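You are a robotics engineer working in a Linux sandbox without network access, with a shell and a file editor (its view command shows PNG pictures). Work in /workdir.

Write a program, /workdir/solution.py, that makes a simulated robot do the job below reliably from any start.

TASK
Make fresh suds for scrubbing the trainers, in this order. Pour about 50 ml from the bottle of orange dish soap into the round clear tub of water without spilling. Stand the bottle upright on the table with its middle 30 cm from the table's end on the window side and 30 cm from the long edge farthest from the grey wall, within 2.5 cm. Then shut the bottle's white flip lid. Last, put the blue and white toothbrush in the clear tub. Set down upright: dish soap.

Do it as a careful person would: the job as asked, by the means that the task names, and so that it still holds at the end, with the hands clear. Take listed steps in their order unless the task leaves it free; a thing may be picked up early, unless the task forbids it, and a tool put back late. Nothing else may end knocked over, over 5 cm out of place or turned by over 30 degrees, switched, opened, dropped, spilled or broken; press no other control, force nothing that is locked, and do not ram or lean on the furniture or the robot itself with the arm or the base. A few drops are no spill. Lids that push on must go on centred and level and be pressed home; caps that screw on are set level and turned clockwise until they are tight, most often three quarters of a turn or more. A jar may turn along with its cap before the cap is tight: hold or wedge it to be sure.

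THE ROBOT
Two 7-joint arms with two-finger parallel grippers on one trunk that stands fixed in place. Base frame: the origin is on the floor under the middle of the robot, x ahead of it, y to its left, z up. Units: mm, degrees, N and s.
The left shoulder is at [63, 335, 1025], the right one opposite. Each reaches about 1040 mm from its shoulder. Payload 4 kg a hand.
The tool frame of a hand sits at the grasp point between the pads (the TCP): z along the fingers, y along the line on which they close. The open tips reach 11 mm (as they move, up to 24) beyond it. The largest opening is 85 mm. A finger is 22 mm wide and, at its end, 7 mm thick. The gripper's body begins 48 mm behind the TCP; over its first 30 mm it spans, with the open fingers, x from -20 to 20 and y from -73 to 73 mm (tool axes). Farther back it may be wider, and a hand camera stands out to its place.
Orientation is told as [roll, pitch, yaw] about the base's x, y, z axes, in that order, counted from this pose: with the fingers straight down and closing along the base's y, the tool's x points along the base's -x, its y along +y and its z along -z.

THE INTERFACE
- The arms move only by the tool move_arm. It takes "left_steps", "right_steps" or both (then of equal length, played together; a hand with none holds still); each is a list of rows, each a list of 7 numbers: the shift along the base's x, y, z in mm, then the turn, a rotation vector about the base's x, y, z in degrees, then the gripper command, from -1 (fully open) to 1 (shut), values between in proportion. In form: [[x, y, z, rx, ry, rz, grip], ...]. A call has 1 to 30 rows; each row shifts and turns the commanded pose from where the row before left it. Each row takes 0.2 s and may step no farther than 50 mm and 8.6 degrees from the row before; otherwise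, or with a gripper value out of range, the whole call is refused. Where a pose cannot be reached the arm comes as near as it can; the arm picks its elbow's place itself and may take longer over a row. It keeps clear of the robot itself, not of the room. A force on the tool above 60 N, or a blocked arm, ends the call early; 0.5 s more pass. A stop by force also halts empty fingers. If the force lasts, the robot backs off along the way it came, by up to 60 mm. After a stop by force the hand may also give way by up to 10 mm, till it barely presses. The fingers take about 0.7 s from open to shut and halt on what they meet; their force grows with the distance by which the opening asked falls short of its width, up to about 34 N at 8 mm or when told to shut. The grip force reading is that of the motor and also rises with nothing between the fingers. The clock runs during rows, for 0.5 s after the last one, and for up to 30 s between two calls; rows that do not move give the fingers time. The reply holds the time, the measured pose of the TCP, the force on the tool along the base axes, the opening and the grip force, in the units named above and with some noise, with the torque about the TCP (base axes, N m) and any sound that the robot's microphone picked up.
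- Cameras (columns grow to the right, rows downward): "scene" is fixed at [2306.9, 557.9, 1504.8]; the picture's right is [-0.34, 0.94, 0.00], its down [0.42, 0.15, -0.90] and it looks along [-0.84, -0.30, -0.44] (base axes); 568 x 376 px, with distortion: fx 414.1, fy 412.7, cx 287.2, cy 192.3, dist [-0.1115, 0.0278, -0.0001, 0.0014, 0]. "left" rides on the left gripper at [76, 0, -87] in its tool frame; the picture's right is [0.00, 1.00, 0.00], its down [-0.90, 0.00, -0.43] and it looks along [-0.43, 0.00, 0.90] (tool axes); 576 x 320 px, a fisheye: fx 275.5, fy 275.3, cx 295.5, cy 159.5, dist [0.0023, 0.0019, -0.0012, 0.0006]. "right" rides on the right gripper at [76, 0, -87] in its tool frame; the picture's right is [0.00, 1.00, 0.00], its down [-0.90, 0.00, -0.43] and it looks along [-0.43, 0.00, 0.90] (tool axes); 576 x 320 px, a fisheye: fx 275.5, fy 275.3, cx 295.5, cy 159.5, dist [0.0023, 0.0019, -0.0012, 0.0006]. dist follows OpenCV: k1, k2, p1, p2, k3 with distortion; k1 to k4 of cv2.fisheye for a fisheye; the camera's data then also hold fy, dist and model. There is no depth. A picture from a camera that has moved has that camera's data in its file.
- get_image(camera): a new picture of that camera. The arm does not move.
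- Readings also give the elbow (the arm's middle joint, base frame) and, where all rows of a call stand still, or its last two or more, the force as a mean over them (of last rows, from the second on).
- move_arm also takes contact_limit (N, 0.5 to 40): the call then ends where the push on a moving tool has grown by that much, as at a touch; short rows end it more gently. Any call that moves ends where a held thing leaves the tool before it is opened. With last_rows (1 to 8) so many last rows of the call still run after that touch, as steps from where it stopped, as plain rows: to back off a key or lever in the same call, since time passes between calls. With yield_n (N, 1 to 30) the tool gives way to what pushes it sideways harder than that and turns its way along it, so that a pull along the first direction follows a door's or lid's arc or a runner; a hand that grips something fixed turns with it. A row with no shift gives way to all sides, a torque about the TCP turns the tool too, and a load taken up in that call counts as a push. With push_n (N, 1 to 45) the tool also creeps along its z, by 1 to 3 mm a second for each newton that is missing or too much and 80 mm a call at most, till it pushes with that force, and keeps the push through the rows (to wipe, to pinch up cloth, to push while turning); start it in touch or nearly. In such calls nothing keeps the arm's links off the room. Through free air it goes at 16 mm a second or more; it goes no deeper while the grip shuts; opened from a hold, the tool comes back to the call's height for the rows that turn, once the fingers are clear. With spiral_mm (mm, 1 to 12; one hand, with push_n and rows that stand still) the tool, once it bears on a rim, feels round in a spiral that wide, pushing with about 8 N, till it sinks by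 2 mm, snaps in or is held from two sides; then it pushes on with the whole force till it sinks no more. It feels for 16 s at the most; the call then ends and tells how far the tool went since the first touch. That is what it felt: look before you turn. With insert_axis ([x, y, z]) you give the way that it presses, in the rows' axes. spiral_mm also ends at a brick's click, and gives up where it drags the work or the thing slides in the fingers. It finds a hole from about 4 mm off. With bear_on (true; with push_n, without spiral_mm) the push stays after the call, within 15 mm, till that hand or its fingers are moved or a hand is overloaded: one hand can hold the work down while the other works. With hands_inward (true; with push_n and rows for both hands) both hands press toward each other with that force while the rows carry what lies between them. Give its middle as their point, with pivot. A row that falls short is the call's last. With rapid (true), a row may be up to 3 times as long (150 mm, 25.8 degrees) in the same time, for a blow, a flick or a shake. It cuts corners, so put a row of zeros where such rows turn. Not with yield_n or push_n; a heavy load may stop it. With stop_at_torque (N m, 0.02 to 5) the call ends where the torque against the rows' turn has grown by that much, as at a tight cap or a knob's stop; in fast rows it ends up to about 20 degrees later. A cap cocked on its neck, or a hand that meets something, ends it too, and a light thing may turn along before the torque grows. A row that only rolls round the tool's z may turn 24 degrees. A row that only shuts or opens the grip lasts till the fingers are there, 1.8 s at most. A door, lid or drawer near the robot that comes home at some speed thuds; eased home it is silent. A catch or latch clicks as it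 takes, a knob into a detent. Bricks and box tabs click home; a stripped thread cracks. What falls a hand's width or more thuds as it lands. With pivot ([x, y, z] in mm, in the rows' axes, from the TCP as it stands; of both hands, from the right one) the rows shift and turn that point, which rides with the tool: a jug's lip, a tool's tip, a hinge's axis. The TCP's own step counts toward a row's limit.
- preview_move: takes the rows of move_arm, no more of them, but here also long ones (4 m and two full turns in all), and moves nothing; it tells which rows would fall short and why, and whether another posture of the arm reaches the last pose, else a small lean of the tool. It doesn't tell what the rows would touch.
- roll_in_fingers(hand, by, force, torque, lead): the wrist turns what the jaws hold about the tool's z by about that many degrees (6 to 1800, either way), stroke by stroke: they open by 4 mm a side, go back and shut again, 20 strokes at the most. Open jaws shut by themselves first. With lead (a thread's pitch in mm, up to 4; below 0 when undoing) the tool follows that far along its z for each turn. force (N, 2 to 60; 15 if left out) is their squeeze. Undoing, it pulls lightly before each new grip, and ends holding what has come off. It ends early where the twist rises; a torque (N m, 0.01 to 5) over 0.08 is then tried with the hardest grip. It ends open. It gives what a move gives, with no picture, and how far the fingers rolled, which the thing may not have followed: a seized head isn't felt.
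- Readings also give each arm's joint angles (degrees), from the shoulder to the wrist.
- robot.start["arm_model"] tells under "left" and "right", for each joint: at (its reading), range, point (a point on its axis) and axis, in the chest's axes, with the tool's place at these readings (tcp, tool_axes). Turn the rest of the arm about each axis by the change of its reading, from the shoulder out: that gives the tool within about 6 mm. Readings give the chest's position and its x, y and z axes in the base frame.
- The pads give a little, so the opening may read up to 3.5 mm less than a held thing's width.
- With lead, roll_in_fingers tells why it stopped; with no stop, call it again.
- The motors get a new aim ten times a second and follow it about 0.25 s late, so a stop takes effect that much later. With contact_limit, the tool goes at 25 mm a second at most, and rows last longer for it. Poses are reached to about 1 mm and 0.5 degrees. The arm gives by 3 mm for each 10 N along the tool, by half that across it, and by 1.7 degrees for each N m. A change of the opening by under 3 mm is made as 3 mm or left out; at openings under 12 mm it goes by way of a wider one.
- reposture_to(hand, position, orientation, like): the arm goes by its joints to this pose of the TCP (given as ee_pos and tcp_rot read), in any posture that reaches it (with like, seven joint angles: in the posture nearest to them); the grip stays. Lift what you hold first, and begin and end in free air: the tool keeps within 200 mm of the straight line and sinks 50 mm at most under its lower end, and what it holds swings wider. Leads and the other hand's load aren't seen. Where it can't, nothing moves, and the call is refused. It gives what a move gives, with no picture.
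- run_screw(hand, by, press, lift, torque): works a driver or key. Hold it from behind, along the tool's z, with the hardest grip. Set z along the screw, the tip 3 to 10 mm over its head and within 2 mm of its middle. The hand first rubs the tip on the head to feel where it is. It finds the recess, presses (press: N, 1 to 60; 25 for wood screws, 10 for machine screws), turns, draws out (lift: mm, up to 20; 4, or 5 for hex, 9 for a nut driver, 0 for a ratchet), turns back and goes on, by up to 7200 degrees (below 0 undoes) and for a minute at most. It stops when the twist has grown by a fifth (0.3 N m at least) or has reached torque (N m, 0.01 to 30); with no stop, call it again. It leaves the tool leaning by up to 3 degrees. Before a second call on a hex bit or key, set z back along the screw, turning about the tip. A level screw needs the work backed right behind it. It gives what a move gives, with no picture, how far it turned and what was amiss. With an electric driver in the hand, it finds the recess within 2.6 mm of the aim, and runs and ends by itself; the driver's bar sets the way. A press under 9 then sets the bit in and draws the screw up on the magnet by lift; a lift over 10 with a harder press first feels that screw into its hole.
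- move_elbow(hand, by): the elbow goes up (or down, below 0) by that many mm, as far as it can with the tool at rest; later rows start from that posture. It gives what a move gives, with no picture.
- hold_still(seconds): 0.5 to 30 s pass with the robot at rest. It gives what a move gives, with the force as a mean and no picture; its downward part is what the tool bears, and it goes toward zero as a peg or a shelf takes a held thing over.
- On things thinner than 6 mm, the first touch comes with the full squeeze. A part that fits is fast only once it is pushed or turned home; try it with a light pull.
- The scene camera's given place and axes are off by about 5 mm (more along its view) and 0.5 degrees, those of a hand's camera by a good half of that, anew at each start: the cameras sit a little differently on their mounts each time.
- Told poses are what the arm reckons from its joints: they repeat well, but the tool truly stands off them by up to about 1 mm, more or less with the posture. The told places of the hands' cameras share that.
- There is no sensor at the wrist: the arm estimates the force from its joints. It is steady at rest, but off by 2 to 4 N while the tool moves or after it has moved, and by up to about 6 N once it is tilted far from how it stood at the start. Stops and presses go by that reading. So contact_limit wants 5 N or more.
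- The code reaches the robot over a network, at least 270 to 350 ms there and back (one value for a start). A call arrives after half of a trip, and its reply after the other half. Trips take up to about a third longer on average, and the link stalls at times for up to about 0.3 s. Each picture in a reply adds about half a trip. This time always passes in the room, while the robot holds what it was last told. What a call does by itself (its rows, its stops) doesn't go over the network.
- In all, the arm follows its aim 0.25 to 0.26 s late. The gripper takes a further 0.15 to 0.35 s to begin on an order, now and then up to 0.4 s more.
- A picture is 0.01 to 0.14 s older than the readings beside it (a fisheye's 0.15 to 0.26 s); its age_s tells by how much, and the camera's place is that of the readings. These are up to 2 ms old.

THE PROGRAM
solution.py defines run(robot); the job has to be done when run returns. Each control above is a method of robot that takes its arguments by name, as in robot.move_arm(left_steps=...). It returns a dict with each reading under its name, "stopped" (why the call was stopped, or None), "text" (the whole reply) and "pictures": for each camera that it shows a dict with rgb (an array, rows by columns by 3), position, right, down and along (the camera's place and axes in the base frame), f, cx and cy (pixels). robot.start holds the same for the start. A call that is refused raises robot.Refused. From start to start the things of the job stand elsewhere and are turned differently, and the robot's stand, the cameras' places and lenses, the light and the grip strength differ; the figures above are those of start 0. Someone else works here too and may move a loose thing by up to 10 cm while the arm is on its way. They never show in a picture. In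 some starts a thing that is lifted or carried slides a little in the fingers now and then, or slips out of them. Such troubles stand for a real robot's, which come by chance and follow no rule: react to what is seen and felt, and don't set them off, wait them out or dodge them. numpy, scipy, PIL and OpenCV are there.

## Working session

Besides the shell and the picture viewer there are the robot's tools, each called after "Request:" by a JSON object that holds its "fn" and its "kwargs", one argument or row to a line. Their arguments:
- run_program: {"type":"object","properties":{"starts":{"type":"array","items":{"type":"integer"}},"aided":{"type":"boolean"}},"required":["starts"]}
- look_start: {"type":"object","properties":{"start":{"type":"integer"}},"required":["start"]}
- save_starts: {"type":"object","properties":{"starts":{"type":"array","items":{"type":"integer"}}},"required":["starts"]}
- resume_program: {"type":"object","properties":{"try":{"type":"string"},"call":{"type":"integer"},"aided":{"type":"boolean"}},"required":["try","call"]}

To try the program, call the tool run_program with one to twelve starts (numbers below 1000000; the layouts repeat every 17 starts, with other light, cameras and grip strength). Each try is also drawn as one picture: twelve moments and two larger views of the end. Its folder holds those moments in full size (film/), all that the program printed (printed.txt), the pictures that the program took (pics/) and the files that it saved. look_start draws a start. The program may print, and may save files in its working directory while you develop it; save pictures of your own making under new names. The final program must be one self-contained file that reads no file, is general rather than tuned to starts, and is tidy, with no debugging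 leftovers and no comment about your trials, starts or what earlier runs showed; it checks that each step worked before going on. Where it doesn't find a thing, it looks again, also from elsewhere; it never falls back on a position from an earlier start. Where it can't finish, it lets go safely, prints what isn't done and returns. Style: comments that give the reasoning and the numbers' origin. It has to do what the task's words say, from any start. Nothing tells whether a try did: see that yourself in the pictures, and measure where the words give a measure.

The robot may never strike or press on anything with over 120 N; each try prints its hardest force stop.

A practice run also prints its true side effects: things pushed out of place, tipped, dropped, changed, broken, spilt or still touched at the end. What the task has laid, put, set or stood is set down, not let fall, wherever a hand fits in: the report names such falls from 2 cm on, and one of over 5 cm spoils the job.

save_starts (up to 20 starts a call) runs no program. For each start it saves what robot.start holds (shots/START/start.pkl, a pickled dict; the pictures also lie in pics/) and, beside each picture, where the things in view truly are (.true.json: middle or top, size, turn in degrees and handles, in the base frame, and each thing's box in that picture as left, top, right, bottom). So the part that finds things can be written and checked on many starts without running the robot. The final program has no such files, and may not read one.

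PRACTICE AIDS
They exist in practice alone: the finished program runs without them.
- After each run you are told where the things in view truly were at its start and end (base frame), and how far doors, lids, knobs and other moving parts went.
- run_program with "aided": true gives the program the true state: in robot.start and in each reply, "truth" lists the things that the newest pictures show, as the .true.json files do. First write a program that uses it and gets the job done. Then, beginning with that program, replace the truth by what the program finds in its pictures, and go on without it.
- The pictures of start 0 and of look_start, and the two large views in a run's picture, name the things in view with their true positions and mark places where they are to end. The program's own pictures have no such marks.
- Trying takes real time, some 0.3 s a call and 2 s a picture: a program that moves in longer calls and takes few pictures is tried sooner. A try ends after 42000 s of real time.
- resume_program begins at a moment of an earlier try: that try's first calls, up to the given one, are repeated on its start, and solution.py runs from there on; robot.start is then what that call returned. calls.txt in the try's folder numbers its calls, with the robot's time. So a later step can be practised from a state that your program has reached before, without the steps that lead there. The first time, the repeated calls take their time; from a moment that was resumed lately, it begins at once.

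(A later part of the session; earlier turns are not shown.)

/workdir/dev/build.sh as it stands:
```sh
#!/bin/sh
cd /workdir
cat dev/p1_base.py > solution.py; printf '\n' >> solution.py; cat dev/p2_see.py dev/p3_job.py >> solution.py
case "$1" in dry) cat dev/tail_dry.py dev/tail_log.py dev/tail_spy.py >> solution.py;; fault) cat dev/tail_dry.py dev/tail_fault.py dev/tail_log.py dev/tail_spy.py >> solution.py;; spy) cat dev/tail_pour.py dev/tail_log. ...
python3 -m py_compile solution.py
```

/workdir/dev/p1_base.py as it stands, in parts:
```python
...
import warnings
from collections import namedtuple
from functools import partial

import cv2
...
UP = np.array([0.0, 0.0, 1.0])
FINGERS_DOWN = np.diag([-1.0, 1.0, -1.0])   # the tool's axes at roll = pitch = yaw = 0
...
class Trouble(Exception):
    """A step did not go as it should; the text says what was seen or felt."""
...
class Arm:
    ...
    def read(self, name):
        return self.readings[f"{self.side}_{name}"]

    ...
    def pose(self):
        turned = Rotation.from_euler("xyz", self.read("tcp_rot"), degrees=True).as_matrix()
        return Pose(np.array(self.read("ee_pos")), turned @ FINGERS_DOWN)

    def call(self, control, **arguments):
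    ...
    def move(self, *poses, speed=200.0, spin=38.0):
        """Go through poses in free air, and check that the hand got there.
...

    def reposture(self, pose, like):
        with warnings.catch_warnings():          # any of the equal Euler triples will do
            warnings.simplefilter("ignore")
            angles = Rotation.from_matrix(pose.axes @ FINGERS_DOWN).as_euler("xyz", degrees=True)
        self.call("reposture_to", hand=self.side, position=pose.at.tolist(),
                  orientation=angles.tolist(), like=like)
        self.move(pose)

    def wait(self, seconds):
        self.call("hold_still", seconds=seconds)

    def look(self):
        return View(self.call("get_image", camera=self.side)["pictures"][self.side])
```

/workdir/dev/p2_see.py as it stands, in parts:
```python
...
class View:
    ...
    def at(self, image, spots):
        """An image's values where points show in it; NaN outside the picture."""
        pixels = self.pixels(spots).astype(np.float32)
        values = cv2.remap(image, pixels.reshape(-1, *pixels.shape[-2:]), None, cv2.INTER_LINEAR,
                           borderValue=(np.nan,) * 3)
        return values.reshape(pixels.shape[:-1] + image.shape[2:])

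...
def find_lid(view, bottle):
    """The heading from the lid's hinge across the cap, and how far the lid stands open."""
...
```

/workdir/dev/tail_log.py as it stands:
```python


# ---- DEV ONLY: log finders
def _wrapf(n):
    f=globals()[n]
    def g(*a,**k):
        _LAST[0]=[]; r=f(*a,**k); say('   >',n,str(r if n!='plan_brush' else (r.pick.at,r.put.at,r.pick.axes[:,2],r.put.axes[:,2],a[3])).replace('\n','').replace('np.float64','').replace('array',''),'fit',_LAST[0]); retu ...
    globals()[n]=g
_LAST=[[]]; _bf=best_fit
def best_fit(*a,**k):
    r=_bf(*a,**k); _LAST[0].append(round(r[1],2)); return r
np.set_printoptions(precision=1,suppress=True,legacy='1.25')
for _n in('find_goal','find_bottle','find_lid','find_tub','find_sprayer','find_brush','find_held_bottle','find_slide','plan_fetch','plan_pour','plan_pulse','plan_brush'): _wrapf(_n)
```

Request:
{"fn": "resume_program", "kwargs": {
  "try": "024_start5",
  "call": 9,
  "aided": true
}}

```text
start 5: the program ran to its end; ended at 24 s after 3 calls; force stops 0; side effects: none; picture: runs/025_start5/film.png
truly, at the start (base frame, mm): dish soap bottle middle [790.0, -96.0, 843.0], turned -72.0 degrees; clear water tub middle [753.0, 249.0, 748.0], turned 180.0 degrees; shoe washing table top [1047.0, -15.0, 720.0], turned 180.0 degrees; dish soap flip lid middle [797.0, -117.0, 987.0], turned to 88.0 degrees (shut 0.0, open 150.0); blue toothbrush middle [579.0, 292.0, 730.0], turned 75.0 degrees; water sprayer trigger middle [619.0, 148.0, 908.0], turned to -0.0 degrees (shut 0.0, open 24.0); clear water sprayer middle [626.0, 108.0, 837.0], turned -80.0 degrees
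truly, at the end (base frame, mm): dish soap bottle middle [790.0, -96.0, 843.0], turned -72.0 degrees; clear water tub middle [753.0, 249.0, 748.0], turned 180.0 degrees; shoe washing table top [1047.0, -15.0, 720.0], turned 180.0 degrees; dish soap flip lid middle [797.0, -117.0, 987.0], turned to 88.0 degrees (shut 0.0, open 150.0); blue toothbrush middle [579.0, 292.0, 730.0], turned 75.0 degrees; water sprayer trigger middle [619.0, 148.0, 908.0], turned to -0.0 degrees (shut 0.0, open 24.0); clear water sprayer middle [626.0, 108.0, 837.0], turned -80.0 degrees; red brush pot middle [582.0, -168.0, 763.0], turned 180.0 degrees; green brush pot middle [682.0, -150.0, 763.0], turned 180.0 degrees
truly, parts that move: dish soap flip lid turns from 0 (shut) to 150 (open) degrees: 88 at the start, 88 to 88 on the way, 88 at the end; water sprayer trigger turns from 0 (shut) to 24 (open) degrees: -0 at the start, -0 to -0 on the way, -0 at the end
[86.6, 1.8, 81.4, 102.1, 1.9, 45.6, -6.6]
(0, 0, 0) the left arm refused reposture_to: it found no way there; nothing moved
ok (0, 0, 0) [-10.3, 19.8, 20.8, 118.8, 99.3, -94.1, -40.7] 24.1
```

```bash
cd /workdir; python3 - <<'EOF'
s=open('dev/p1_base.py').read()
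a='''    def reposture(self, pose, like):
        with warnings.catch_warnings():          # any of the equal Euler triples will do
            warnings.simplefilter("ignore")
            angles = Rotation.from_matrix(pose.axes @ FINGERS_DOWN).as_euler("xyz", degrees=True)
        self.call("reposture_to", hand=self.side, position=pose.at.tolist(),
                  orientation=angles.tolist(), like=like)
        self.move(pose)
'''
b='''    def reposture(self, pose, like):
        """Go by the joints. If the arm finds no way, it may find one to a little higher up."""
        with warnings.catch_warnings():          # any of the equal Euler triples will do
            warnings.simplefilter("ignore")
            angles = Rotation.from_matrix(pose.axes @ FINGERS_DOWN).as_euler("xyz", degrees=True)
        for higher in range(0, 60, 10):
            with suppress(Trouble):
                self.call("reposture_to", hand=self.side, position=(pose.at + UP * higher).tolist(),
                          orientation=angles.tolist(), like=like)
                break
        else:
            raise Trouble(f"the {self.side} arm found no way to its next posture")
        self.move(pose)
'''
assert a in s
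s=s.replace(a,b).replace("from collections import namedtuple\n","from collections import namedtuple\nfrom contextlib import suppress\n")
open('dev/p1_base.py','w').write(s)
EOF
for d in runs/024_*; do echo "== $d"; grep -h "find_slide\|^LEVEL\|REFUSED\|out of reach\|short" $d/dbg.txt | cut -c1-150 | sed 's/np.float64//g; s/\(\.[0-9]\)[0-9]*/\1/g' | tr '\n' ';'; echo; grep -h find_held $d/dbg.txt | sed 's/.*\]), //; s/\(\.[0-9][0-9]\)[0-9]*/\1/g; s/) fit//' | tr '\n' ';'; echo; done; grep -n -B6 -A8 "left the tool" runs/024_start3/dbg.txt | cut -c1-170
```

```text
== runs/024_start1
   > find_slide 2.5 fit [0.4];LEVEL 89.7 Hold(height=163.1, deep=-1.6, askew=0.0, dip=10.8);LEVEL 89.7 Hold(height=99.1, deep=-3.8, askew=0.0, dip=8.5);LEVEL 89.7 Hold(height=99.4, deep=-4.2, askew=0.0, dip=9.8);
-0.76, 89.79 [0.5, 0.5];-0.08, 89.70 [0.48, 0.48];0.65, 89.81 [0.5, 0.5];0.74, 89.78 [0.48, 0.48];-0.88, 89.87 [0.49, 0.49];-0.41, 89.76 [0.49, 0.49];
== runs/024_start11
   > find_slide -1.8 fit [0.4];LEVEL 105.4 Hold(height=129.8, deep=-6.5, askew=0.0, dip=8.2);LEVEL 105.3 Hold(height=132.6, deep=-6.4, askew=0.0, dip=9.7);
1.80, 105.14 [0.51, 0.51];-0.02, 105.48 [0.51, 0.51];-1.78, 105.38 [0.51, 0.51];0.29, 105.32 [0.51, 0.51];
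== runs/024_start12
   > find_slide 1.4 fit [0.4];LEVEL 108.6 Hold(height=162.9, deep=-6.1, askew=0.0, dip=10.9);LEVEL 108.1 Hold(height=100.8, deep=-2.3, askew=0.0, dip=8.2);LEVEL 107.8 Hold(height=100.5, deep=-2.2, askew=0.0, dip=10.1);
-0.65, 107.99 [0.55, 0.55];-0.29, 108.69 [0.55, 0.55];0.89, 108.15 [0.55, 0.55];0.89, 108.16 [0.54, 0.54];-0.95, 107.82 [0.54, 0.54];-1.00, 107.81 [0.55, 0.55];
== runs/024_start14
   > find_slide -0.5 fit [0.4];LEVEL 116.2 Hold(height=166.2, deep=-2.5, askew=0.0, dip=12.2);LEVEL 115.6 Hold(height=100.8, deep=-2.4, askew=0.0, dip=8.9);LEVEL 115.4 Hold(height=105.1, deep=-1.0, askew=0.0, dip=10.2);
-1.14, 116.31 [0.52, 0.52];-1.13, 116.26 [0.5, 0.5];1.44, 115.33 [0.51, 0.51];-0.37, 115.60 [0.51, 0.51];-1.49, 115.50 [0.52, 0.52];0.16, 115.43 [0.51, 0.51];
== runs/024_start2
   > find_slide 8.4 fit [0.4];LEVEL 100.4 Hold(height=124.0, deep=-3.0, askew=0.0, dip=8.9);LEVEL 100.2 Hold(height=123.7, deep=-3.6, askew=0.0, dip=7.6);
1.69, 100.18 [0.47, 0.47];-0.61, 100.42 [0.46, 0.46];0.56, 100.21 [0.46, 0.46];0.65, 100.22 [0.48, 0.48];
== runs/024_start3
   > find_slide 1.4 fit [0.5];LEVEL 120.8 Hold(height=170.4, deep=-5.5, askew=0.0, dip=9.1);LEVEL 121.7 Hold(height=101.0, deep=-4.4, askew=0.0, dip=9.5);LEVEL 121.3 Hold(height=100.8, deep=-4.5, askew=0.0, dip=9.3);
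0.67, 121.10 [0.51, 0.51];0.16, 120.83 [0.51, 0.51];0.16, 121.74 [0.51, 0.51];0.26, 121.73 [0.51, 0.51];0.01, 121.35 [0.51, 0.51];0.19, 121.30 [0.51, 0.51];
== runs/024_start31
   > find_slide 2.6 fit [0.4];LEVEL 115.8 Hold(height=168.9, deep=-1.6, askew=0.0, dip=10.5);LEVEL 115.4 Hold(height=99.5, deep=-3.9, askew=0.0, dip=9.4);LEVEL 115.2 Hold(height=99.0, deep=-3.6, askew=0.0, dip=9.3);
0.11, 115.95 [0.53, 0.53];-0.69, 115.81 [0.52, 0.52];1.11, 115.20 [0.53, 0.53];-0.55, 115.47 [0.52, 0.52];0.01, 115.22 [0.52, 0.52];0.04, 115.27 [0.53, 0.53];
== runs/024_start5
REFUSED reposture_to it found no way there; nothing moved;

== runs/024_start8
   > find_slide 0.4 fit [0.4];LEVEL 100.3 Hold(height=103.5, deep=-3.7, askew=0.0, dip=10.2);LEVEL 100.1 Hold(height=108.7, deep=-2.4, askew=0.0, dip=12.5);
-0.54, 100.19 [0.51, 0.51];0.26, 100.38 [0.5, 0.5];-2.14, 100.28 [0.5, 0.5];-0.09, 100.15 [0.51, 0.51];
== runs/024_start9
   > find_slide 0.2 fit [0.4];LEVEL 106.7 Hold(height=125.8, deep=-7.7, askew=0.0, dip=9.1);LEVEL 107.3 Hold(height=130.0, deep=-6.7, askew=0.0, dip=12.6);
0.41, 107.24 [0.5, 0.5];0.41, 106.74 [0.51, 0.51];-2.62, 107.40 [0.51, 0.51];-0.84, 107.31 [0.5, 0.5];
147-#112 [418] t=255.1 put_brush/retry/move_brush/move 14 left p=[619.8, 423.1, 829.9] F=[-1.3, -3.2, 1.6]  w=36.3 q=[12, 40, 20, 102, 7, 21, -46] el=[325, 281, 1348]  
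148-#113 [419] PIC 25 left put_brush/retry/move_brush/look
149-   > find_brush Brush(tip=([724. , 522.8, 727. ]), heading=42.364868629675485) fit [0.73, 0.81, 0.81, 0.58]
150-#114 [422] t=258.0 put_brush/retry/move_brush/move 6 left p=[641.2, 446.9, 761.1] F=[0.1, -1.9, 1.0]  w=36.3 q=[7, 49, 18, 99, 6, 15, -45] el=[377, 295, 1299]  
151-#115 [423] t=259.2 put_brush/retry/move_brush/move 2 left p=[645.5, 451.4, 748.6] F=[0.0, -0.9, 2.2]  w=36.3 q=[7, 51, 18, 98, 6, 14, -44] el=[386, 298, 1289]  
152-#116 [426] t=261.4 put_brush/retry/move_brush/grip 1 left p=[644.6, 451.4, 748.7] F=[0.2, -0.3, 3.3] [-0.22, -0.57, 2.02] w=11.2 q=[6, 51, 17, 98, 6, 14, -44] el=[385
153:#117 [434] t=265.7 put_brush/retry/move_brush/move 30 left p=[711.8, 400.6, 849.6] F=[-1.3, -1.0, 1.9]  w=0.0 q=[-6, 44, -6, 83, 21, 33, 6] el=[352, 366, 1325] stoppe
154-#118 [438] t=267.2 put_brush/retry/move_brush/grip 1 left p=[712.0, 400.6, 849.1] F=[-2.1, -1.2, 1.0] [-1.78, -1.09, 1.07] w=36.0 q=[-6, 44, -6, 83, 21, 33, 6] el=[35
155-#119 [440] t=269.6 put_brush/retry/move_brush/move 8 left p=[711.1, 401.1, 980.7] F=[-1.3, -2.9, -0.2]  w=36.0 q=[-8, 36, -9, 73, 17, 51, 12] el=[304, 369, 1366]  
156-#120 [442] t=272.4 put_brush/retry/move_brush/move 9 left p=[542.6, 278.9, 1115.1] F=[-1.8, -0.9, -0.6]  w=36.0 q=[-3, 2, -12, 100, 7, 46, -13] el=[77, 336, 1445]  
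157-#121 [444] t=274.3 put_brush/retry/move_brush/grip 1 left p=[542.9, 279.1, 1115.0] F=[-1.8, -0.9, -0.6] [-1.88, -0.91, -0.54] w=84.8 q=[-3, 3, -12, 100, 7, 46, -13] e
158-#122 [445] PIC 26 left put_brush/retry/move_brush/search/look
159-   > find_tub [799.2 296.7 720. ] fit [0.85]
160-#123 [447] PIC 27 left put_brush/retry/move_brush/look
161-   > find_brush Brush(tip=([766.1, 414.7, 728. ]), heading=7.940320368306413) fit [0.62, 0.72, 0.72, 0.5]
```

```bash
cd /workdir
sh dev/build.sh; awk 'length>100{print FILENAME": "FNR": "length}' solution.py; sh dev/build.sh dry
cat > dev/chk.py <<'EOF'
import sys,glob,re
# short audit of Spy logs: low fits, extra looks, reach notes
for d in sorted(glob.glob('runs/'+sys.argv[1]+'*')):
    T=open(d+'/dbg.txt').read(); out=[]
    for n in('find_goal','find_bottle','find_tub','find_sprayer','find_brush','find_held_bottle','find_slide'):
        L=[l for l in T.splitlines() if l.startswith('   > '+n+' ')]
        f=[max(eval(l.split('fit ')[-1])[-2:]) if n=='find_brush' else eval(l.split('fit ')[-1])[-1] for l in L if ' None ' not in l]
        out.append('%s %d/%d %.2f'%(n[5:9],len(f),len(L),min(f or [0])))
    out.append('slide '+','.join('%.0f'%float(x) for x in re.findall(r'find_slide (-?[\d.e-]+)',T)))
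    out.append('hold '+','.join(re.findall(r'LEVEL \S+ Hold\(height=(\d+)',T)))
    out+= [w+'x%d'%T.count(w) for w in('REFUSED','out of reach','left the tool','Traceback') if w in T]
    print(d[5:],' | '.join(out))
EOF
```

```text
(no output)
```

Request:
{"fn": "run_program", "kwargs": {
  "starts": [200,201,202,203,204,205,206,207,208,209,210,212],
  "aided": true
}}

```text
start 200: the program ran to its end; ended at 216 s after 96 calls; force stops 0; side effects: none; picture: runs/026_start200/film.png
truly, at the start (base frame, mm): dish soap bottle middle [792.0, -135.0, 843.0], turned -72.0 degrees; clear water tub middle [703.0, 249.0, 748.0], turned -180.0 degrees; shoe washing table top [997.0, -15.0, 720.0], turned -180.0 degrees; dish soap flip lid middle [799.0, -156.0, 987.0], turned to 88.0 degrees (shut 0.0, open 150.0); blue toothbrush middle [597.0, 419.0, 728.0], turned 29.0 degrees; water sprayer trigger middle [569.0, 148.0, 908.0], turned to -0.0 degrees (shut 0.0, open 24.0); clear water sprayer middle [576.0, 108.0, 837.0], turned -80.0 degrees; red brush pot middle [532.0, -168.0, 763.0], turned -180.0 degrees
truly, at the end (base frame, mm): dish soap bottle middle [790.0, -197.0, 843.0], turned -135.0 degrees; clear water tub middle [703.0, 249.0, 748.0], turned -180.0 degrees; shoe washing table top [997.0, -15.0, 720.0], turned -180.0 degrees; dish soap flip lid middle [790.0, -197.0, 973.0], turned to -0.0 degrees (shut 0.0, open 150.0); blue toothbrush middle [695.0, 280.0, 769.0], turned -75.0 degrees; water sprayer trigger middle [569.0, 148.0, 908.0], turned to -0.0 degrees (shut 0.0, open 24.0); clear water sprayer middle [576.0, 108.0, 837.0], turned -80.0 degrees; red brush pot middle [532.0, -168.0, 763.0], turned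 -180.0 degrees; green brush pot middle [632.0, -150.0, 763.0], turned -180.0 degrees; beige shoelace middle [603.0, 334.0, 723.0]; beige shoelace middle [600.0, 338.0, 722.0]
truly, parts that move: dish soap flip lid turns from 0 (shut) to 150 (open) degrees: 88 at the start, -0 to 88.2 on the way, -0 at the end; water sprayer trigger turns from 0 (shut) to 24 (open) degrees: -0 at the start, -0 to -0 on the way, -0 at the end; white left trainer tongue turns from 0 (shut) to 150 (open) degrees: 45.8 at the start, 45.8 to 45.8 on the way, 45.8 at the end; white right trainer tongue turns from 0 (shut) to 150 (open) degrees: 150 at the start, 150 to 150 on the way, 150 at the end
The level has sunk by 15.1 mm: 50 ml are poured.
Done: pouring the soap.
Done: standing the bottle.
Done: shutting the lid.
Done: putting the toothbrush in the tub.

start 201: the program ran to its end; ended at 228 s after 98 calls; force stops 0; side effects: none; picture: runs/026_start201/film.png
truly, at the start (base frame, mm): dish soap bottle middle [705.0, -79.0, 843.0], turned -72.0 degrees; clear water tub middle [803.0, 199.0, 748.0], turned 180.0 degrees; shoe washing table top [1097.0, -65.0, 720.0], turned 180.0 degrees; dish soap flip lid middle [712.0, -100.0, 987.0], turned to 88.0 degrees (shut 0.0, open 150.0); blue toothbrush middle [667.0, 226.0, 730.0], turned 88.0 degrees; water sprayer trigger middle [669.0, 98.0, 908.0], turned to -0.0 degrees (shut 0.0, open 24.0); clear water sprayer middle [676.0, 58.0, 837.0], turned -80.0 degrees; red brush pot middle [632.0, -218.0, 763.0], turned 180.0 degrees
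truly, at the end (base frame, mm): dish soap bottle middle [895.0, -259.0, 843.0], turned -137.0 degrees; clear water tub middle [803.0, 199.0, 748.0], turned 180.0 degrees; shoe washing table top [1097.0, -65.0, 720.0], turned 180.0 degrees; dish soap flip lid middle [895.0, -259.0, 973.0], turned to -0.0 degrees (shut 0.0, open 150.0); blue toothbrush middle [824.0, 223.0, 769.0], turned -137.0 degrees; water sprayer trigger middle [669.0, 98.0, 908.0], turned to -0.0 degrees (shut 0.0, open 24.0); clear water sprayer middle [676.0, 58.0, 837.0], turned -80.0 degrees; red brush pot middle [632.0, -218.0, 763.0], turned 180.0 degrees; green brush pot middle [732.0, -200.0, 763.0], turned 180.0 degrees; beige shoelace middle [701.0, 288.0, 723.0]; beige shoelace middle [698.0, 294.0, 722.0]
truly, parts that move: dish soap flip lid turns from 0 (shut) to 150 (open) degrees: 88 at the start, -0 to 88.2 on the way, -0 at the end; water sprayer trigger turns from 0 (shut) to 24 (open) degrees: -0 at the start, -0 to -0 on the way, -0 at the end; white right trainer tongue turns from 0 (shut) to 150 (open) degrees: 150 at the start, 150 to 150 on the way, 150 at the end
The level has sunk by 15.7 mm: 52 ml are poured.
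Done: pouring the soap.
Done: standing the bottle.
Done: shutting the lid.
Done: putting the toothbrush in the tub.

start 202: the program ran to its end; ended at 223 s after 98 calls; force stops 0; side effects: none; picture: runs/026_start202/film.png
truly, at the start (base frame, mm): dish soap bottle middle [793.0, -130.0, 843.0], turned -72.0 degrees; clear water tub middle [753.0, 199.0, 748.0], turned 180.0 degrees; shoe washing table top [1047.0, -65.0, 720.0], turned 180.0 degrees; dish soap flip lid middle [800.0, -151.0, 987.0], turned to 88.0 degrees (shut 0.0, open 150.0); blue toothbrush middle [591.0, 204.0, 728.0], turned -51.0 degrees; water sprayer trigger middle [619.0, 98.0, 908.0], turned to -0.0 degrees (shut 0.0, open 24.0); clear water sprayer middle [626.0, 58.0, 837.0], turned -80.0 degrees; red brush pot middle [582.0, -218.0, 763.0], turned 180.0 degrees; green brush pot middle [682.0, -200.0, 763.0], turned 180.0 degrees
truly, at the end (base frame, mm): dish soap bottle middle [846.0, -246.0, 843.0], turned -134.0 degrees; clear water tub middle [753.0, 199.0, 748.0], turned 180.0 degrees; shoe washing table top [1047.0, -65.0, 720.0], turned 180.0 degrees; dish soap flip lid middle [846.0, -246.0, 973.0], turned to -0.0 degrees (shut 0.0, open 150.0); blue toothbrush middle [768.0, 227.0, 769.0], turned -121.0 degrees; water sprayer trigger middle [619.0, 98.0, 908.0], turned to -0.0 degrees (shut 0.0, open 24.0); clear water sprayer middle [626.0, 58.0, 837.0], turned -80.0 degrees; green brush pot middle [682.0, -200.0, 763.0], turned 180.0 degrees; red brush pot middle [582.0, -218.0, 763.0], turned 180.0 degrees; beige shoelace middle [648.0, 294.0, 722.0]; beige shoelace middle [654.0, 289.0, 723.0]
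truly, parts that move: dish soap flip lid turns from 0 (shut) to 150 (open) degrees: 88 at the start, -0 to 88.2 on the way, -0 at the end; water sprayer trigger turns from 0 (shut) to 24 (open) degrees: -0 at the start, -0 to -0 on the way, -0 at the end; white left trainer tongue turns from 0 (shut) to 150 (open) degrees: 45.8 at the start, 45.8 to 45.8 on the way, 45.8 at the end; white right trainer tongue turns from 0 (shut) to 150 (open) degrees: 150 at the start, 150 to 150 on the way, 150 at the end
The level has sunk by 15.2 mm: 50 ml are poured.
Done: pouring the soap.
Done: standing the bottle.
Done: shutting the lid.
Done: putting the toothbrush in the tub.

start 203: the program ran to its end; ended at 244 s after 109 calls; force stops 0; side effects: none; picture: runs/026_start203/film.png
truly, at the start (base frame, mm): dish soap bottle middle [661.0, -76.0, 843.0], turned -72.0 degrees; clear water tub middle [753.0, 199.0, 748.0], turned 180.0 degrees; shoe washing table top [1047.0, -65.0, 720.0], turned 180.0 degrees; dish soap flip lid middle [668.0, -97.0, 987.0], turned to 88.0 degrees (shut 0.0, open 150.0); blue toothbrush middle [608.0, 222.0, 730.0], turned -94.0 degrees; water sprayer trigger middle [619.0, 98.0, 908.0], turned to -0.0 degrees (shut 0.0, open 24.0); clear water sprayer middle [626.0, 58.0, 837.0], turned -80.0 degrees
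truly, at the end (base frame, mm): dish soap bottle middle [842.0, -253.0, 843.0], turned -135.0 degrees; clear water tub middle [753.0, 199.0, 748.0], turned 180.0 degrees; shoe washing table top [1047.0, -65.0, 720.0], turned 180.0 degrees; dish soap flip lid middle [842.0, -253.0, 973.0], turned to -0.0 degrees (shut 0.0, open 150.0); blue toothbrush middle [766.0, 228.0, 769.0], turned -121.0 degrees; water sprayer trigger middle [619.0, 98.0, 908.0], turned to -0.0 degrees (shut 0.0, open 24.0); clear water sprayer middle [626.0, 58.0, 837.0], turned -80.0 degrees; red brush pot middle [582.0, -218.0, 763.0], turned 180.0 degrees; green brush pot middle [682.0, -200.0, 763.0], turned 180.0 degrees; beige shoelace middle [649.0, 289.0, 723.0]; beige shoelace middle [647.0, 296.0, 722.0]
truly, parts that move: dish soap flip lid turns from 0 (shut) to 150 (open) degrees: 88 at the start, -0 to 88.2 on the way, -0 at the end; water sprayer trigger turns from 0 (shut) to 24 (open) degrees: -0 at the start, -0 to -0 on the way, -0 at the end; white right trainer tongue turns from 0 (shut) to 150 (open) degrees: 150 at the start, 150 to 150 on the way, 150 at the end
The level has sunk by 14.4 mm: 47 ml are poured.
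Done: pouring the soap.
Done: standing the bottle.
Done: shutting the lid.
Done: putting the toothbrush in the tub.

start 204: the program ran to its end; ended at 218 s after 97 calls; force stops 0; side effects: none; picture: runs/026_start204/film.png
truly, at the start (base frame, mm): dish soap bottle middle [612.0, -36.0, 843.0], turned -72.0 degrees; clear water tub middle [703.0, 249.0, 748.0], turned 180.0 degrees; dish soap flip lid middle [619.0, -57.0, 987.0], turned to 88.0 degrees (shut 0.0, open 150.0); blue toothbrush middle [576.0, 210.0, 728.0], turned -52.0 degrees; water sprayer trigger middle [569.0, 148.0, 908.0], turned to -0.0 degrees (shut 0.0, open 24.0); clear water sprayer middle [576.0, 108.0, 837.0], turned -80.0 degrees
truly, at the end (base frame, mm): dish soap bottle middle [796.0, -202.0, 843.0], turned -136.0 degrees; clear water tub middle [703.0, 249.0, 748.0], turned 180.0 degrees; shoe washing table top [997.0, -15.0, 720.0], turned 180.0 degrees; dish soap flip lid middle [796.0, -202.0, 973.0], turned to -0.0 degrees (shut 0.0, open 150.0); blue toothbrush middle [687.0, 276.0, 769.0], turned -59.0 degrees; water sprayer trigger middle [569.0, 148.0, 908.0], turned to -0.0 degrees (shut 0.0, open 24.0); clear water sprayer middle [576.0, 108.0, 837.0], turned -80.0 degrees; red brush pot middle [532.0, -168.0, 763.0], turned 180.0 degrees; green brush pot middle [632.0, -150.0, 763.0], turned 180.0 degrees; beige shoelace middle [604.0, 339.0, 723.0]; beige shoelace middle [598.0, 344.0, 722.0]
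truly, parts that move: dish soap flip lid turns from 0 (shut) to 150 (open) degrees: 88 at the start, -0 to 88.2 on the way, -0 at the end; water sprayer trigger turns from 0 (shut) to 24 (open) degrees: -0 at the start, -0 to -0 on the way, -0 at the end; white right trainer tongue turns from 0 (shut) to 150 (open) degrees: 150 at the start, 150 to 150 on the way, 150 at the end
The level has sunk by 15.1 mm: 49 ml are poured.
Done: pouring the soap.
Done: standing the bottle.
Done: shutting the lid.
Done: putting the toothbrush in the tub.

start 205: the program ran to its end; ended at 223 s after 97 calls; force stops 0; side effects: none; picture: runs/026_start205/film.png
truly, at the start (base frame, mm): dish soap bottle middle [796.0, -109.0, 843.0], turned -72.0 degrees; clear water tub middle [703.0, 249.0, 748.0], turned 180.0 degrees; shoe washing table top [997.0, -15.0, 720.0], turned 180.0 degrees; dish soap flip lid middle [803.0, -130.0, 987.0], turned to 88.0 degrees (shut 0.0, open 150.0); blue toothbrush middle [504.0, 265.0, 728.0], turned -92.0 degrees; water sprayer trigger middle [569.0, 148.0, 908.0], turned to -0.0 degrees (shut 0.0, open 24.0); clear water sprayer middle [576.0, 108.0, 837.0], turned -80.0 degrees; red brush pot middle [532.0, -168.0, 763.0], turned 180.0 degrees; green brush pot middle [632.0, -150.0, 763.0], turned 180.0 degrees
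truly, at the end (base frame, mm): dish soap bottle middle [795.0, -197.0, 843.0], turned -134.0 degrees; clear water tub middle [703.0, 249.0, 748.0], turned 180.0 degrees; shoe washing table top [997.0, -15.0, 720.0], turned 180.0 degrees; dish soap flip lid middle [795.0, -197.0, 973.0], turned to -0.0 degrees (shut 0.0, open 150.0); blue toothbrush middle [698.0, 281.0, 769.0], turned -74.0 degrees; water sprayer trigger middle [569.0, 148.0, 908.0], turned to -0.0 degrees (shut 0.0, open 24.0); clear water sprayer middle [576.0, 108.0, 837.0], turned -80.0 degrees; red brush pot middle [532.0, -168.0, 763.0], turned 180.0 degrees; green brush pot middle [632.0, -150.0, 763.0], turned 180.0 degrees; beige shoelace middle [604.0, 339.0, 723.0]; beige shoelace middle [598.0, 344.0, 722.0]
truly, parts that move: dish soap flip lid turns from 0 (shut) to 150 (open) degrees: 88 at the start, -0 to 88.2 on the way, -0 at the end; water sprayer trigger turns from 0 (shut) to 24 (open) degrees: -0 at the start, -0 to -0 on the way, -0 at the end; white left trainer tongue turns from 0 (shut) to 150 (open) degrees: 45.8 at the start, 45.8 to 45.8 on the way, 45.8 at the end; white right trainer tongue turns from 0 (shut) to 150 (open) degrees: 150 at the start, 150 to 150 on the way, 150 at the end
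The level has sunk by 15.1 mm: 49 ml are poured.
Done: pouring the soap.
Done: standing the bottle.
Not as asked: shutting the lid: the lid clicked but looks 101 degrees open.
Done: putting the toothbrush in the tub.

start 206: the program ran to its end; ended at 217 s after 97 calls; force stops 0; side effects: none; picture: runs/026_start206/film.png
truly, at the start (base frame, mm): dish soap bottle middle [653.0, 90.0, 843.0], turned -72.0 degrees; clear water tub middle [753.0, 349.0, 748.0], turned 180.0 degrees; shoe washing table top [1047.0, 85.0, 720.0], turned 180.0 degrees; blue toothbrush middle [602.0, 368.0, 729.0], turned 111.0 degrees; red brush pot middle [582.0, -68.0, 763.0], turned 180.0 degrees; water sprayer trigger middle [619.0, 248.0, 908.0], turned to -0.0 degrees (shut 0.0, open 24.0); green brush pot middle [682.0, -50.0, 763.0], turned 180.0 degrees; clear water sprayer middle [626.0, 208.0, 837.0], turned -80.0 degrees
truly, at the end (base frame, mm): dish soap bottle middle [846.0, -101.0, 843.0], turned -137.0 degrees; clear water tub middle [748.0, 345.0, 748.0], turned -180.0 degrees; shoe washing table top [1047.0, 85.0, 720.0], turned 180.0 degrees; dish soap flip lid middle [846.0, -101.0, 973.0], turned to -0.0 degrees (shut 0.0, open 150.0); blue toothbrush middle [774.0, 364.0, 769.0], turned -137.0 degrees; water sprayer trigger middle [619.0, 248.0, 908.0], turned to -0.0 degrees (shut 0.0, open 24.0); clear water sprayer middle [626.0, 208.0, 837.0], turned -80.0 degrees; red brush pot middle [582.0, -68.0, 763.0], turned 180.0 degrees; green brush pot middle [682.0, -50.0, 763.0], turned 180.0 degrees; beige shoelace middle [654.0, 439.0, 723.0]; beige shoelace middle [649.0, 445.0, 722.0]
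truly, parts that move: water sprayer trigger turns from 0 (shut) to 24 (open) degrees: -0 at the start, -0 to -0 on the way, -0 at the end; dish soap flip lid turns from 0 (shut) to 150 (open) degrees: 88 at the start, -0 to 88.2 on the way, -0 at the end; white right trainer tongue turns from 0 (shut) to 150 (open) degrees: 150 at the start, 150 to 150 on the way, 150 at the end
The level has sunk by 15.2 mm: 50 ml are poured.
Done: pouring the soap.
Done: standing the bottle.
Done: shutting the lid.
Done: putting the toothbrush in the tub.

start 207: the program ran to its end; ended at 223 s after 100 calls; force stops 0; side effects: none; picture: runs/026_start207/film.png
truly, at the start (base frame, mm): dish soap bottle middle [633.0, 23.0, 843.0], turned -72.0 degrees; clear water tub middle [803.0, 299.0, 748.0], turned 180.0 degrees; shoe washing table top [1097.0, 35.0, 720.0], turned 180.0 degrees; dish soap flip lid middle [640.0, 2.0, 987.0], turned to 88.0 degrees (shut 0.0, open 150.0); blue toothbrush middle [656.0, 460.0, 728.0], turned 41.0 degrees
truly, at the end (base frame, mm): dish soap bottle middle [894.0, -149.0, 843.0], turned -135.0 degrees; clear water tub middle [803.0, 299.0, 748.0], turned 180.0 degrees; shoe washing table top [1097.0, 35.0, 720.0], turned 180.0 degrees; dish soap flip lid middle [894.0, -149.0, 973.0], turned to -0.0 degrees (shut 0.0, open 150.0); blue toothbrush middle [813.0, 329.0, 769.0], turned -106.0 degrees; water sprayer trigger middle [669.0, 198.0, 908.0], turned to -0.0 degrees (shut 0.0, open 24.0); clear water sprayer middle [676.0, 158.0, 837.0], turned -80.0 degrees; red brush pot middle [632.0, -118.0, 763.0], turned 180.0 degrees; green brush pot middle [732.0, -100.0, 763.0], turned 180.0 degrees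; beige shoelace middle [704.0, 389.0, 723.0]; beige shoelace middle [699.0, 394.0, 722.0]
truly, parts that move: dish soap flip lid turns from 0 (shut) to 150 (open) degrees: 88 at the start, -0 to 88.2 on the way, -0 at the end; water sprayer trigger turns from 0 (shut) to 24 (open) degrees: -0 at the start, -0 to -0 on the way, -0 at the end; white right trainer tongue turns from 0 (shut) to 150 (open) degrees: 150 at the start, 150 to 150 on the way, 150 at the end
The level has sunk by 14.6 mm: 48 ml are poured.
Done: pouring the soap.
Done: standing the bottle.
Done: shutting the lid.
Done: putting the toothbrush in the tub.

start 208: the program ran to its end; ended at 215 s after 96 calls; force stops 0; side effects: none; picture: runs/026_start208/film.png
truly, at the start (base frame, mm): dish soap bottle middle [788.0, -159.0, 843.0], turned -72.0 degrees; clear water tub middle [753.0, 199.0, 748.0], turned 180.0 degrees; dish soap flip lid middle [795.0, -180.0, 987.0], turned to 88.0 degrees (shut 0.0, open 150.0); blue toothbrush middle [592.0, 204.0, 728.0], turned -48.0 degrees; water sprayer trigger middle [619.0, 98.0, 908.0], turned to -0.0 degrees (shut 0.0, open 24.0); clear water sprayer middle [626.0, 58.0, 837.0], turned -80.0 degrees
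truly, at the end (base frame, mm): dish soap bottle middle [842.0, -250.0, 843.0], turned -134.0 degrees; clear water tub middle [753.0, 199.0, 748.0], turned 180.0 degrees; shoe washing table top [1047.0, -65.0, 720.0], turned 180.0 degrees; dish soap flip lid middle [842.0, -250.0, 973.0], turned to -0.0 degrees (shut 0.0, open 150.0); blue toothbrush middle [731.0, 222.0, 769.0], turned -46.0 degrees; water sprayer trigger middle [619.0, 98.0, 908.0], turned to -0.0 degrees (shut 0.0, open 24.0); clear water sprayer middle [626.0, 58.0, 837.0], turned -80.0 degrees; red brush pot middle [582.0, -218.0, 763.0], turned 180.0 degrees; green brush pot middle [682.0, -200.0, 763.0], turned 180.0 degrees; beige shoelace middle [648.0, 294.0, 722.0]; beige shoelace middle [654.0, 289.0, 723.0]
truly, parts that move: dish soap flip lid turns from 0 (shut) to 150 (open) degrees: 88 at the start, -0 to 88.3 on the way, -0 at the end; water sprayer trigger turns from 0 (shut) to 24 (open) degrees: -0 at the start, -0 to -0 on the way, -0 at the end; white right trainer tongue turns from 0 (shut) to 150 (open) degrees: 150 at the start, 150 to 150 on the way, 150 at the end
The level has sunk by 15.1 mm: 50 ml are poured.
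Done: pouring the soap.
Done: standing the bottle.
Done: shutting the lid.
Done: putting the toothbrush in the tub.

start 209: the program ran to its end; ended at 229 s after 99 calls; force stops 0; side effects: none; picture: runs/026_start209/film.png
truly, at the start (base frame, mm): dish soap bottle middle [790.0, -96.0, 843.0], turned -72.0 degrees; clear water tub middle [753.0, 249.0, 748.0], turned 180.0 degrees; shoe washing table top [1047.0, -15.0, 720.0], turned 180.0 degrees; dish soap flip lid middle [797.0, -117.0, 987.0], turned to 88.0 degrees (shut 0.0, open 150.0); blue toothbrush middle [579.0, 292.0, 730.0], turned 75.0 degrees; red brush pot middle [582.0, -168.0, 763.0], turned 180.0 degrees; water sprayer trigger middle [619.0, 148.0, 908.0], turned to -0.0 degrees (shut 0.0, open 24.0); clear water sprayer middle [626.0, 108.0, 837.0], turned -80.0 degrees; green brush pot middle [682.0, -150.0, 763.0], turned 180.0 degrees
truly, at the end (base frame, mm): dish soap bottle middle [844.0, -194.0, 843.0], turned -136.0 degrees; clear water tub middle [752.0, 249.0, 748.0], turned -178.0 degrees; shoe washing table top [1047.0, -15.0, 720.0], turned 180.0 degrees; dish soap flip lid middle [844.0, -194.0, 973.0], turned to -0.0 degrees (shut 0.0, open 150.0); blue toothbrush middle [737.0, 277.0, 769.0], turned -60.0 degrees; water sprayer trigger middle [619.0, 148.0, 908.0], turned to -0.0 degrees (shut 0.0, open 24.0); clear water sprayer middle [626.0, 108.0, 837.0], turned -80.0 degrees; red brush pot middle [582.0, -168.0, 763.0], turned 180.0 degrees; green brush pot middle [682.0, -150.0, 763.0], turned 180.0 degrees; beige shoelace middle [654.0, 339.0, 723.0]; beige shoelace middle [648.0, 344.0, 722.0]
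truly, parts that move: dish soap flip lid turns from 0 (shut) to 150 (open) degrees: 88 at the start, -0 to 88.2 on the way, -0 at the end; water sprayer trigger turns from 0 (shut) to 24 (open) degrees: -0 at the start, -0 to -0 on the way, -0 at the end; white right trainer tongue turns from 0 (shut) to 150 (open) degrees: 150 at the start, 150 to 150 on the way, 150 at the end
The level has sunk by 14.8 mm: 49 ml are poured.
Done: pouring the soap.
Done: standing the bottle.
Done: shutting the lid.
Done: putting the toothbrush in the tub.

start 210: the program ran to its end; ended at 218 s after 96 calls; force stops 0; side effects: none; picture: runs/026_start210/film.png
truly, at the start (base frame, mm): dish soap bottle middle [641.0, 7.0, 843.0], turned -72.0 degrees; clear water tub middle [703.0, 249.0, 748.0], turned -180.0 degrees; shoe washing table top [997.0, -15.0, 720.0], turned -180.0 degrees; dish soap flip lid middle [648.0, -14.0, 987.0], turned to 88.0 degrees (shut 0.0, open 150.0); blue toothbrush middle [538.0, 285.0, 731.0], turned -92.0 degrees; water sprayer trigger middle [569.0, 148.0, 908.0], turned to -0.0 degrees (shut 0.0, open 24.0); clear water sprayer middle [576.0, 108.0, 837.0], turned -80.0 degrees; red brush pot middle [532.0, -168.0, 763.0], turned -180.0 degrees; green brush pot middle [632.0, -150.0, 763.0], turned -180.0 degrees
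truly, at the end (base frame, mm): dish soap bottle middle [799.0, -199.0, 843.0], turned -139.0 degrees; clear water tub middle [703.0, 249.0, 748.0], turned -180.0 degrees; shoe washing table top [997.0, -15.0, 720.0], turned -180.0 degrees; dish soap flip lid middle [799.0, -199.0, 973.0], turned to -0.0 degrees (shut 0.0, open 150.0); blue toothbrush middle [688.0, 277.0, 769.0], turned -61.0 degrees; water sprayer trigger middle [569.0, 148.0, 908.0], turned to -0.0 degrees (shut 0.0, open 24.0); clear water sprayer middle [576.0, 108.0, 837.0], turned -80.0 degrees; red brush pot middle [532.0, -168.0, 763.0], turned -180.0 degrees; green brush pot middle [632.0, -150.0, 763.0], turned -180.0 degrees; beige shoelace middle [603.0, 337.0, 723.0]; beige shoelace middle [594.0, 341.0, 722.0]
truly, parts that move: dish soap flip lid turns from 0 (shut) to 150 (open) degrees: 88 at the start, -0 to 88.2 on the way, -0 at the end; water sprayer trigger turns from 0 (shut) to 24 (open) degrees: -0 at the start, -0 to -0 on the way, -0 at the end; white right trainer tongue turns from 0 (shut) to 150 (open) degrees: 150 at the start, 150 to 150 on the way, 150 at the end
The level has sunk by 14.8 mm: 49 ml are poured.
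Done: pouring the soap.
Done: standing the bottle.
Done: shutting the lid.
Done: putting the toothbrush in the tub.

start 212: the program ran to its end; ended at 220 s after 96 calls; force stops 0; side effects: none; picture: runs/026_start212/film.png
truly, at the start (base frame, mm): dish soap bottle middle [641.0, -43.0, 843.0], turned -72.0 degrees; clear water tub middle [703.0, 199.0, 748.0], turned 180.0 degrees; shoe washing table top [997.0, -65.0, 720.0], turned 180.0 degrees; dish soap flip lid middle [648.0, -64.0, 987.0], turned to 88.0 degrees (shut 0.0, open 150.0); blue toothbrush middle [581.0, 366.0, 728.0], turned 34.0 degrees; water sprayer trigger middle [569.0, 98.0, 908.0], turned to -0.0 degrees (shut 0.0, open 24.0); clear water sprayer middle [576.0, 58.0, 837.0], turned -80.0 degrees
truly, at the end (base frame, mm): dish soap bottle middle [798.0, -241.0, 843.0], turned -135.0 degrees; clear water tub middle [703.0, 199.0, 748.0], turned 180.0 degrees; shoe washing table top [997.0, -65.0, 720.0], turned 180.0 degrees; dish soap flip lid middle [798.0, -241.0, 973.0], turned to -0.0 degrees (shut 0.0, open 150.0); blue toothbrush middle [703.0, 230.0, 769.0], turned -91.0 degrees; water sprayer trigger middle [569.0, 98.0, 908.0], turned to -0.0 degrees (shut 0.0, open 24.0); clear water sprayer middle [576.0, 58.0, 837.0], turned -80.0 degrees; green brush pot middle [632.0, -200.0, 763.0], turned 180.0 degrees; red brush pot middle [532.0, -218.0, 763.0], turned 180.0 degrees; beige shoelace middle [596.0, 294.0, 724.0]; beige shoelace middle [601.0, 294.0, 722.0]
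truly, parts that move: dish soap flip lid turns from 0 (shut) to 150 (open) degrees: 88 at the start, -0 to 88.2 on the way, -0 at the end; water sprayer trigger turns from 0 (shut) to 24 (open) degrees: -0 at the start, -0 to -0 on the way, -0 at the end; white right trainer tongue turns from 0 (shut) to 150 (open) degrees: 150 at the start, 150 to 150 on the way, 150 at the end; white left trainer tongue turns from 0 (shut) to 150 (open) degrees: 45.8 at the start, 45.8 to 45.8 on the way, 45.8 at the end
The level has sunk by 14.8 mm: 49 ml are poured.
Done: pouring the soap.
Done: standing the bottle.
Done: shutting the lid.
Done: putting the toothbrush in the tub.
```

```bash
cd /workdir
python3 dev/chk.py 026; for d in runs/01[3-7]* runs/02[46]*; do grep -h "> find_lid" $d/dbg.txt | sed 's/.*find_lid (//; s/\(\.[0-9]\)[0-9]*,/\1,/; s/\.[0-9]*) fit//' | tr '\n' ';' | sed "s/^/$(basename $d | sed s/_start/:/) /"; echo; done | grep -v '^$' | sed 's/, /,/g'
```

```text
026_start200 goal 1/1 0.81 | bott 7/7 0.69 | tub 5/5 0.61 | spra 1/1 0.99 | brus 4/4 0.69 | held 4/4 0.51 | slid 1/1 0.46 | slide 6 | hold 99,99
026_start201 goal 1/1 0.96 | bott 7/7 0.70 | tub 5/5 0.56 | spra 1/1 0.99 | brus 4/4 0.71 | held 4/4 0.51 | slid 1/1 0.48 | slide 1 | hold 100,99
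026_start202 goal 1/1 0.79 | bott 7/7 0.62 | tub 5/5 0.64 | spra 1/1 1.00 | brus 3/4 0.77 | held 4/4 0.53 | slid 1/1 0.40 | slide 1 | hold 97,97
026_start203 goal 1/1 0.82 | bott 7/7 0.68 | tub 6/6 0.58 | spra 1/1 0.82 | brus 4/4 0.67 | held 6/6 0.53 | slid 1/1 0.46 | slide 3 | hold 103,103,103
026_start204 goal 1/1 0.81 | bott 7/7 0.65 | tub 5/5 0.53 | spra 1/1 1.00 | brus 4/4 0.75 | held 4/4 0.53 | slid 1/1 0.51 | slide -3 | hold 100,100
026_start205 goal 1/1 0.82 | bott 7/7 0.68 | tub 5/5 0.59 | spra 1/1 0.93 | brus 3/4 0.72 | held 4/4 0.53 | slid 1/1 0.42 | slide 1 | hold 101,100
026_start206 goal 1/1 0.97 | bott 7/7 0.67 | tub 5/5 0.52 | spra 1/1 0.91 | brus 4/4 0.75 | held 4/4 0.49 | slid 1/1 0.48 | slide 0 | hold 98,98
026_start207 goal 1/1 0.98 | bott 7/7 0.76 | tub 5/5 0.62 | spra 1/1 0.84 | brus 3/4 0.80 | held 4/4 0.51 | slid 1/1 0.50 | slide 1 | hold 104,104
026_start208 goal 1/1 0.83 | bott 7/7 0.68 | tub 5/5 0.54 | spra 1/1 1.00 | brus 3/4 0.76 | held 4/4 0.50 | slid 1/1 0.41 | slide 0 | hold 100,101
026_start209 goal 1/1 0.87 | bott 7/7 0.76 | tub 5/5 0.51 | spra 1/1 0.96 | brus 3/4 0.78 | held 4/4 0.52 | slid 1/1 0.47 | slide 4 | hold 104,105
026_start210 goal 1/1 0.80 | bott 7/7 0.70 | tub 5/5 0.54 | spra 1/1 0.95 | brus 3/4 0.78 | held 4/4 0.54 | slid 1/1 0.50 | slide 1 | hold 99,99
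026_start212 goal 1/1 0.76 | bott 7/7 0.68 | tub 5/5 0.53 | spra 1/1 0.98 | brus 3/4 0.71 | held 4/4 0.50 | slid 1/1 0.45 | slide 1 | hold 98,98
013:18 42.8,87 [0.66,0.26];42.6,1 [0.52,0.51];
013:21 43.5,69 [0.53,0.2];223.5,4 [0.47,0.47];
013:22 44.3,82 [0.65,0.29];224.7,2 [0.52,0.53];
013:23 42.4,87 [0.69,0.17];222.2,2 [0.52,0.54];
013:25 37.8,91 [0.73,0.18];218.2,1 [0.52,0.53];
013:27 44.9,69 [0.64,0.3];44.3,0 [0.58,0.58];
013:28 42.9,86 [0.68,0.29];42.6,3 [0.55,0.55];
013:29 37.6,89 [0.66,0.28];37.7,4 [0.66,0.64];
013:30 40.8,83 [0.62,0.31];40.9,4 [0.51,0.46];
013:31 40.9,87 [0.65,0.25];220.9,1 [0.47,0.47];
013:32 42.7,78 [0.48,-0.01];222.6,0 [0.26,0.26];
013:33 37.6,91 [0.72,0.22];218.1,0 [0.58,0.58];
014:27 46.0,88 [0.68,0.32];227.9,2 [0.59,0.59];
014:28 44.0,87 [0.6,0.32];43.5,4 [0.42,0.39];
014:33 41.6,89 [0.64,0.25];40.7,3 [0.51,0.49];
014:34 40.2,89 [0.62,0.19];220.1,2 [0.49,0.49];
014:36 45.7,67 [0.56,0.29];225.5,5 [0.35,0.38];
014:37 40.9,88 [0.65,0.1];220.8,2 [0.48,0.49];
014:46 38.8,91 [0.6,0.22];218.6,3 [0.46,0.48];
014:9 43.8,65 [0.47,0.27];43.5,5 [0.45,0.42];
015:0 41.8,90 [0.68,0.16];221.9,2 [0.62,0.64];
015:18 42.6,87 [0.73,0.25];41.7,1 [0.47,0.47];
015:3 43.1,88 [0.65,0.25];43.0,0 [0.49,0.49];
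015:31 41.2,86 [0.62,0.24];221.5,1 [0.42,0.42];
015:33 40.8,69 [0.65,0.21];40.9,0 [0.51,0.51];
015:9 43.9,84 [0.49,0.25];43.5,3 [0.44,0.42];
017:1 44.9,91 [0.59,0.24];224.2,0 [0.51,0.52];
017:11 43.0,85 [0.59,0.29];222.9,0 [0.45,0.45];
017:2 40.2,76 [0.72,0.26];220.3,1 [0.51,0.51];
017:5 43.7,85 [0.55,0.23];223.7,1 [0.47,0.48];
017:6 45.1,67 [0.5,0.24];225.0,4 [0.5,0.51];
017:8 41.1,92 [0.61,0.27];40.4,0 [0.38,0.38];
024:1 44.6,69 [0.59,0.27];44.8,3 [0.5,0.48];
024:11 43.3,84 [0.49,0.22];222.9,1 [0.42,0.42];
024:12 42.9,87 [0.66,0.3];42.9,0 [0.46,0.46];
024:14 40.5,71 [0.65,0.13];221.0,3 [0.39,0.43];
024:2 39.2,66 [0.64,0.23];220.2,0 [0.49,0.49];
024:3 43.4,87 [0.61,0.22];224.1,3 [0.52,0.53];
024:31 43.5,68 [0.56,0.18];223.4,1 [0.43,0.43];
024:8 42.1,70 [0.55,0.27];41.4,0 [0.34,0.34];
024:9 43.8,85 [0.46,0.28];43.2,5 [0.46,0.45];
026:200 44.3,88 [0.65,0.18];223.7,0 [0.58,0.58];
026:201 41.6,85 [0.51,0.23];41.4,4 [0.49,0.48];
026:202 43.8,87 [0.67,0.18];224.0,2 [0.55,0.55];
026:203 43.6,86 [0.54,0.24];43.2,0 [0.48,0.48];
026:204 42.6,90 [0.47,0.31];42.6,4 [0.34,0.3];
026:205 44.0,70 [0.5,0.27];44.2,101 [0.25,0.25];
026:206 40.5,91 [0.62,0.25];40.9,0 [0.4,0.4];
026:207 43.7,88 [0.45,0.33];223.6,1 [0.39,0.4];
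026:208 44.8,86 [0.56,0.25];224.4,0 [0.52,0.52];
026:209 45.5,90 [0.45,0.32];226.1,3 [0.39,0.41];
026:210 39.5,85 [0.55,0.29];219.8,1 [0.4,0.41];
026:212 39.6,90 [0.73,0.17];218.9,0 [0.53,0.53];
```

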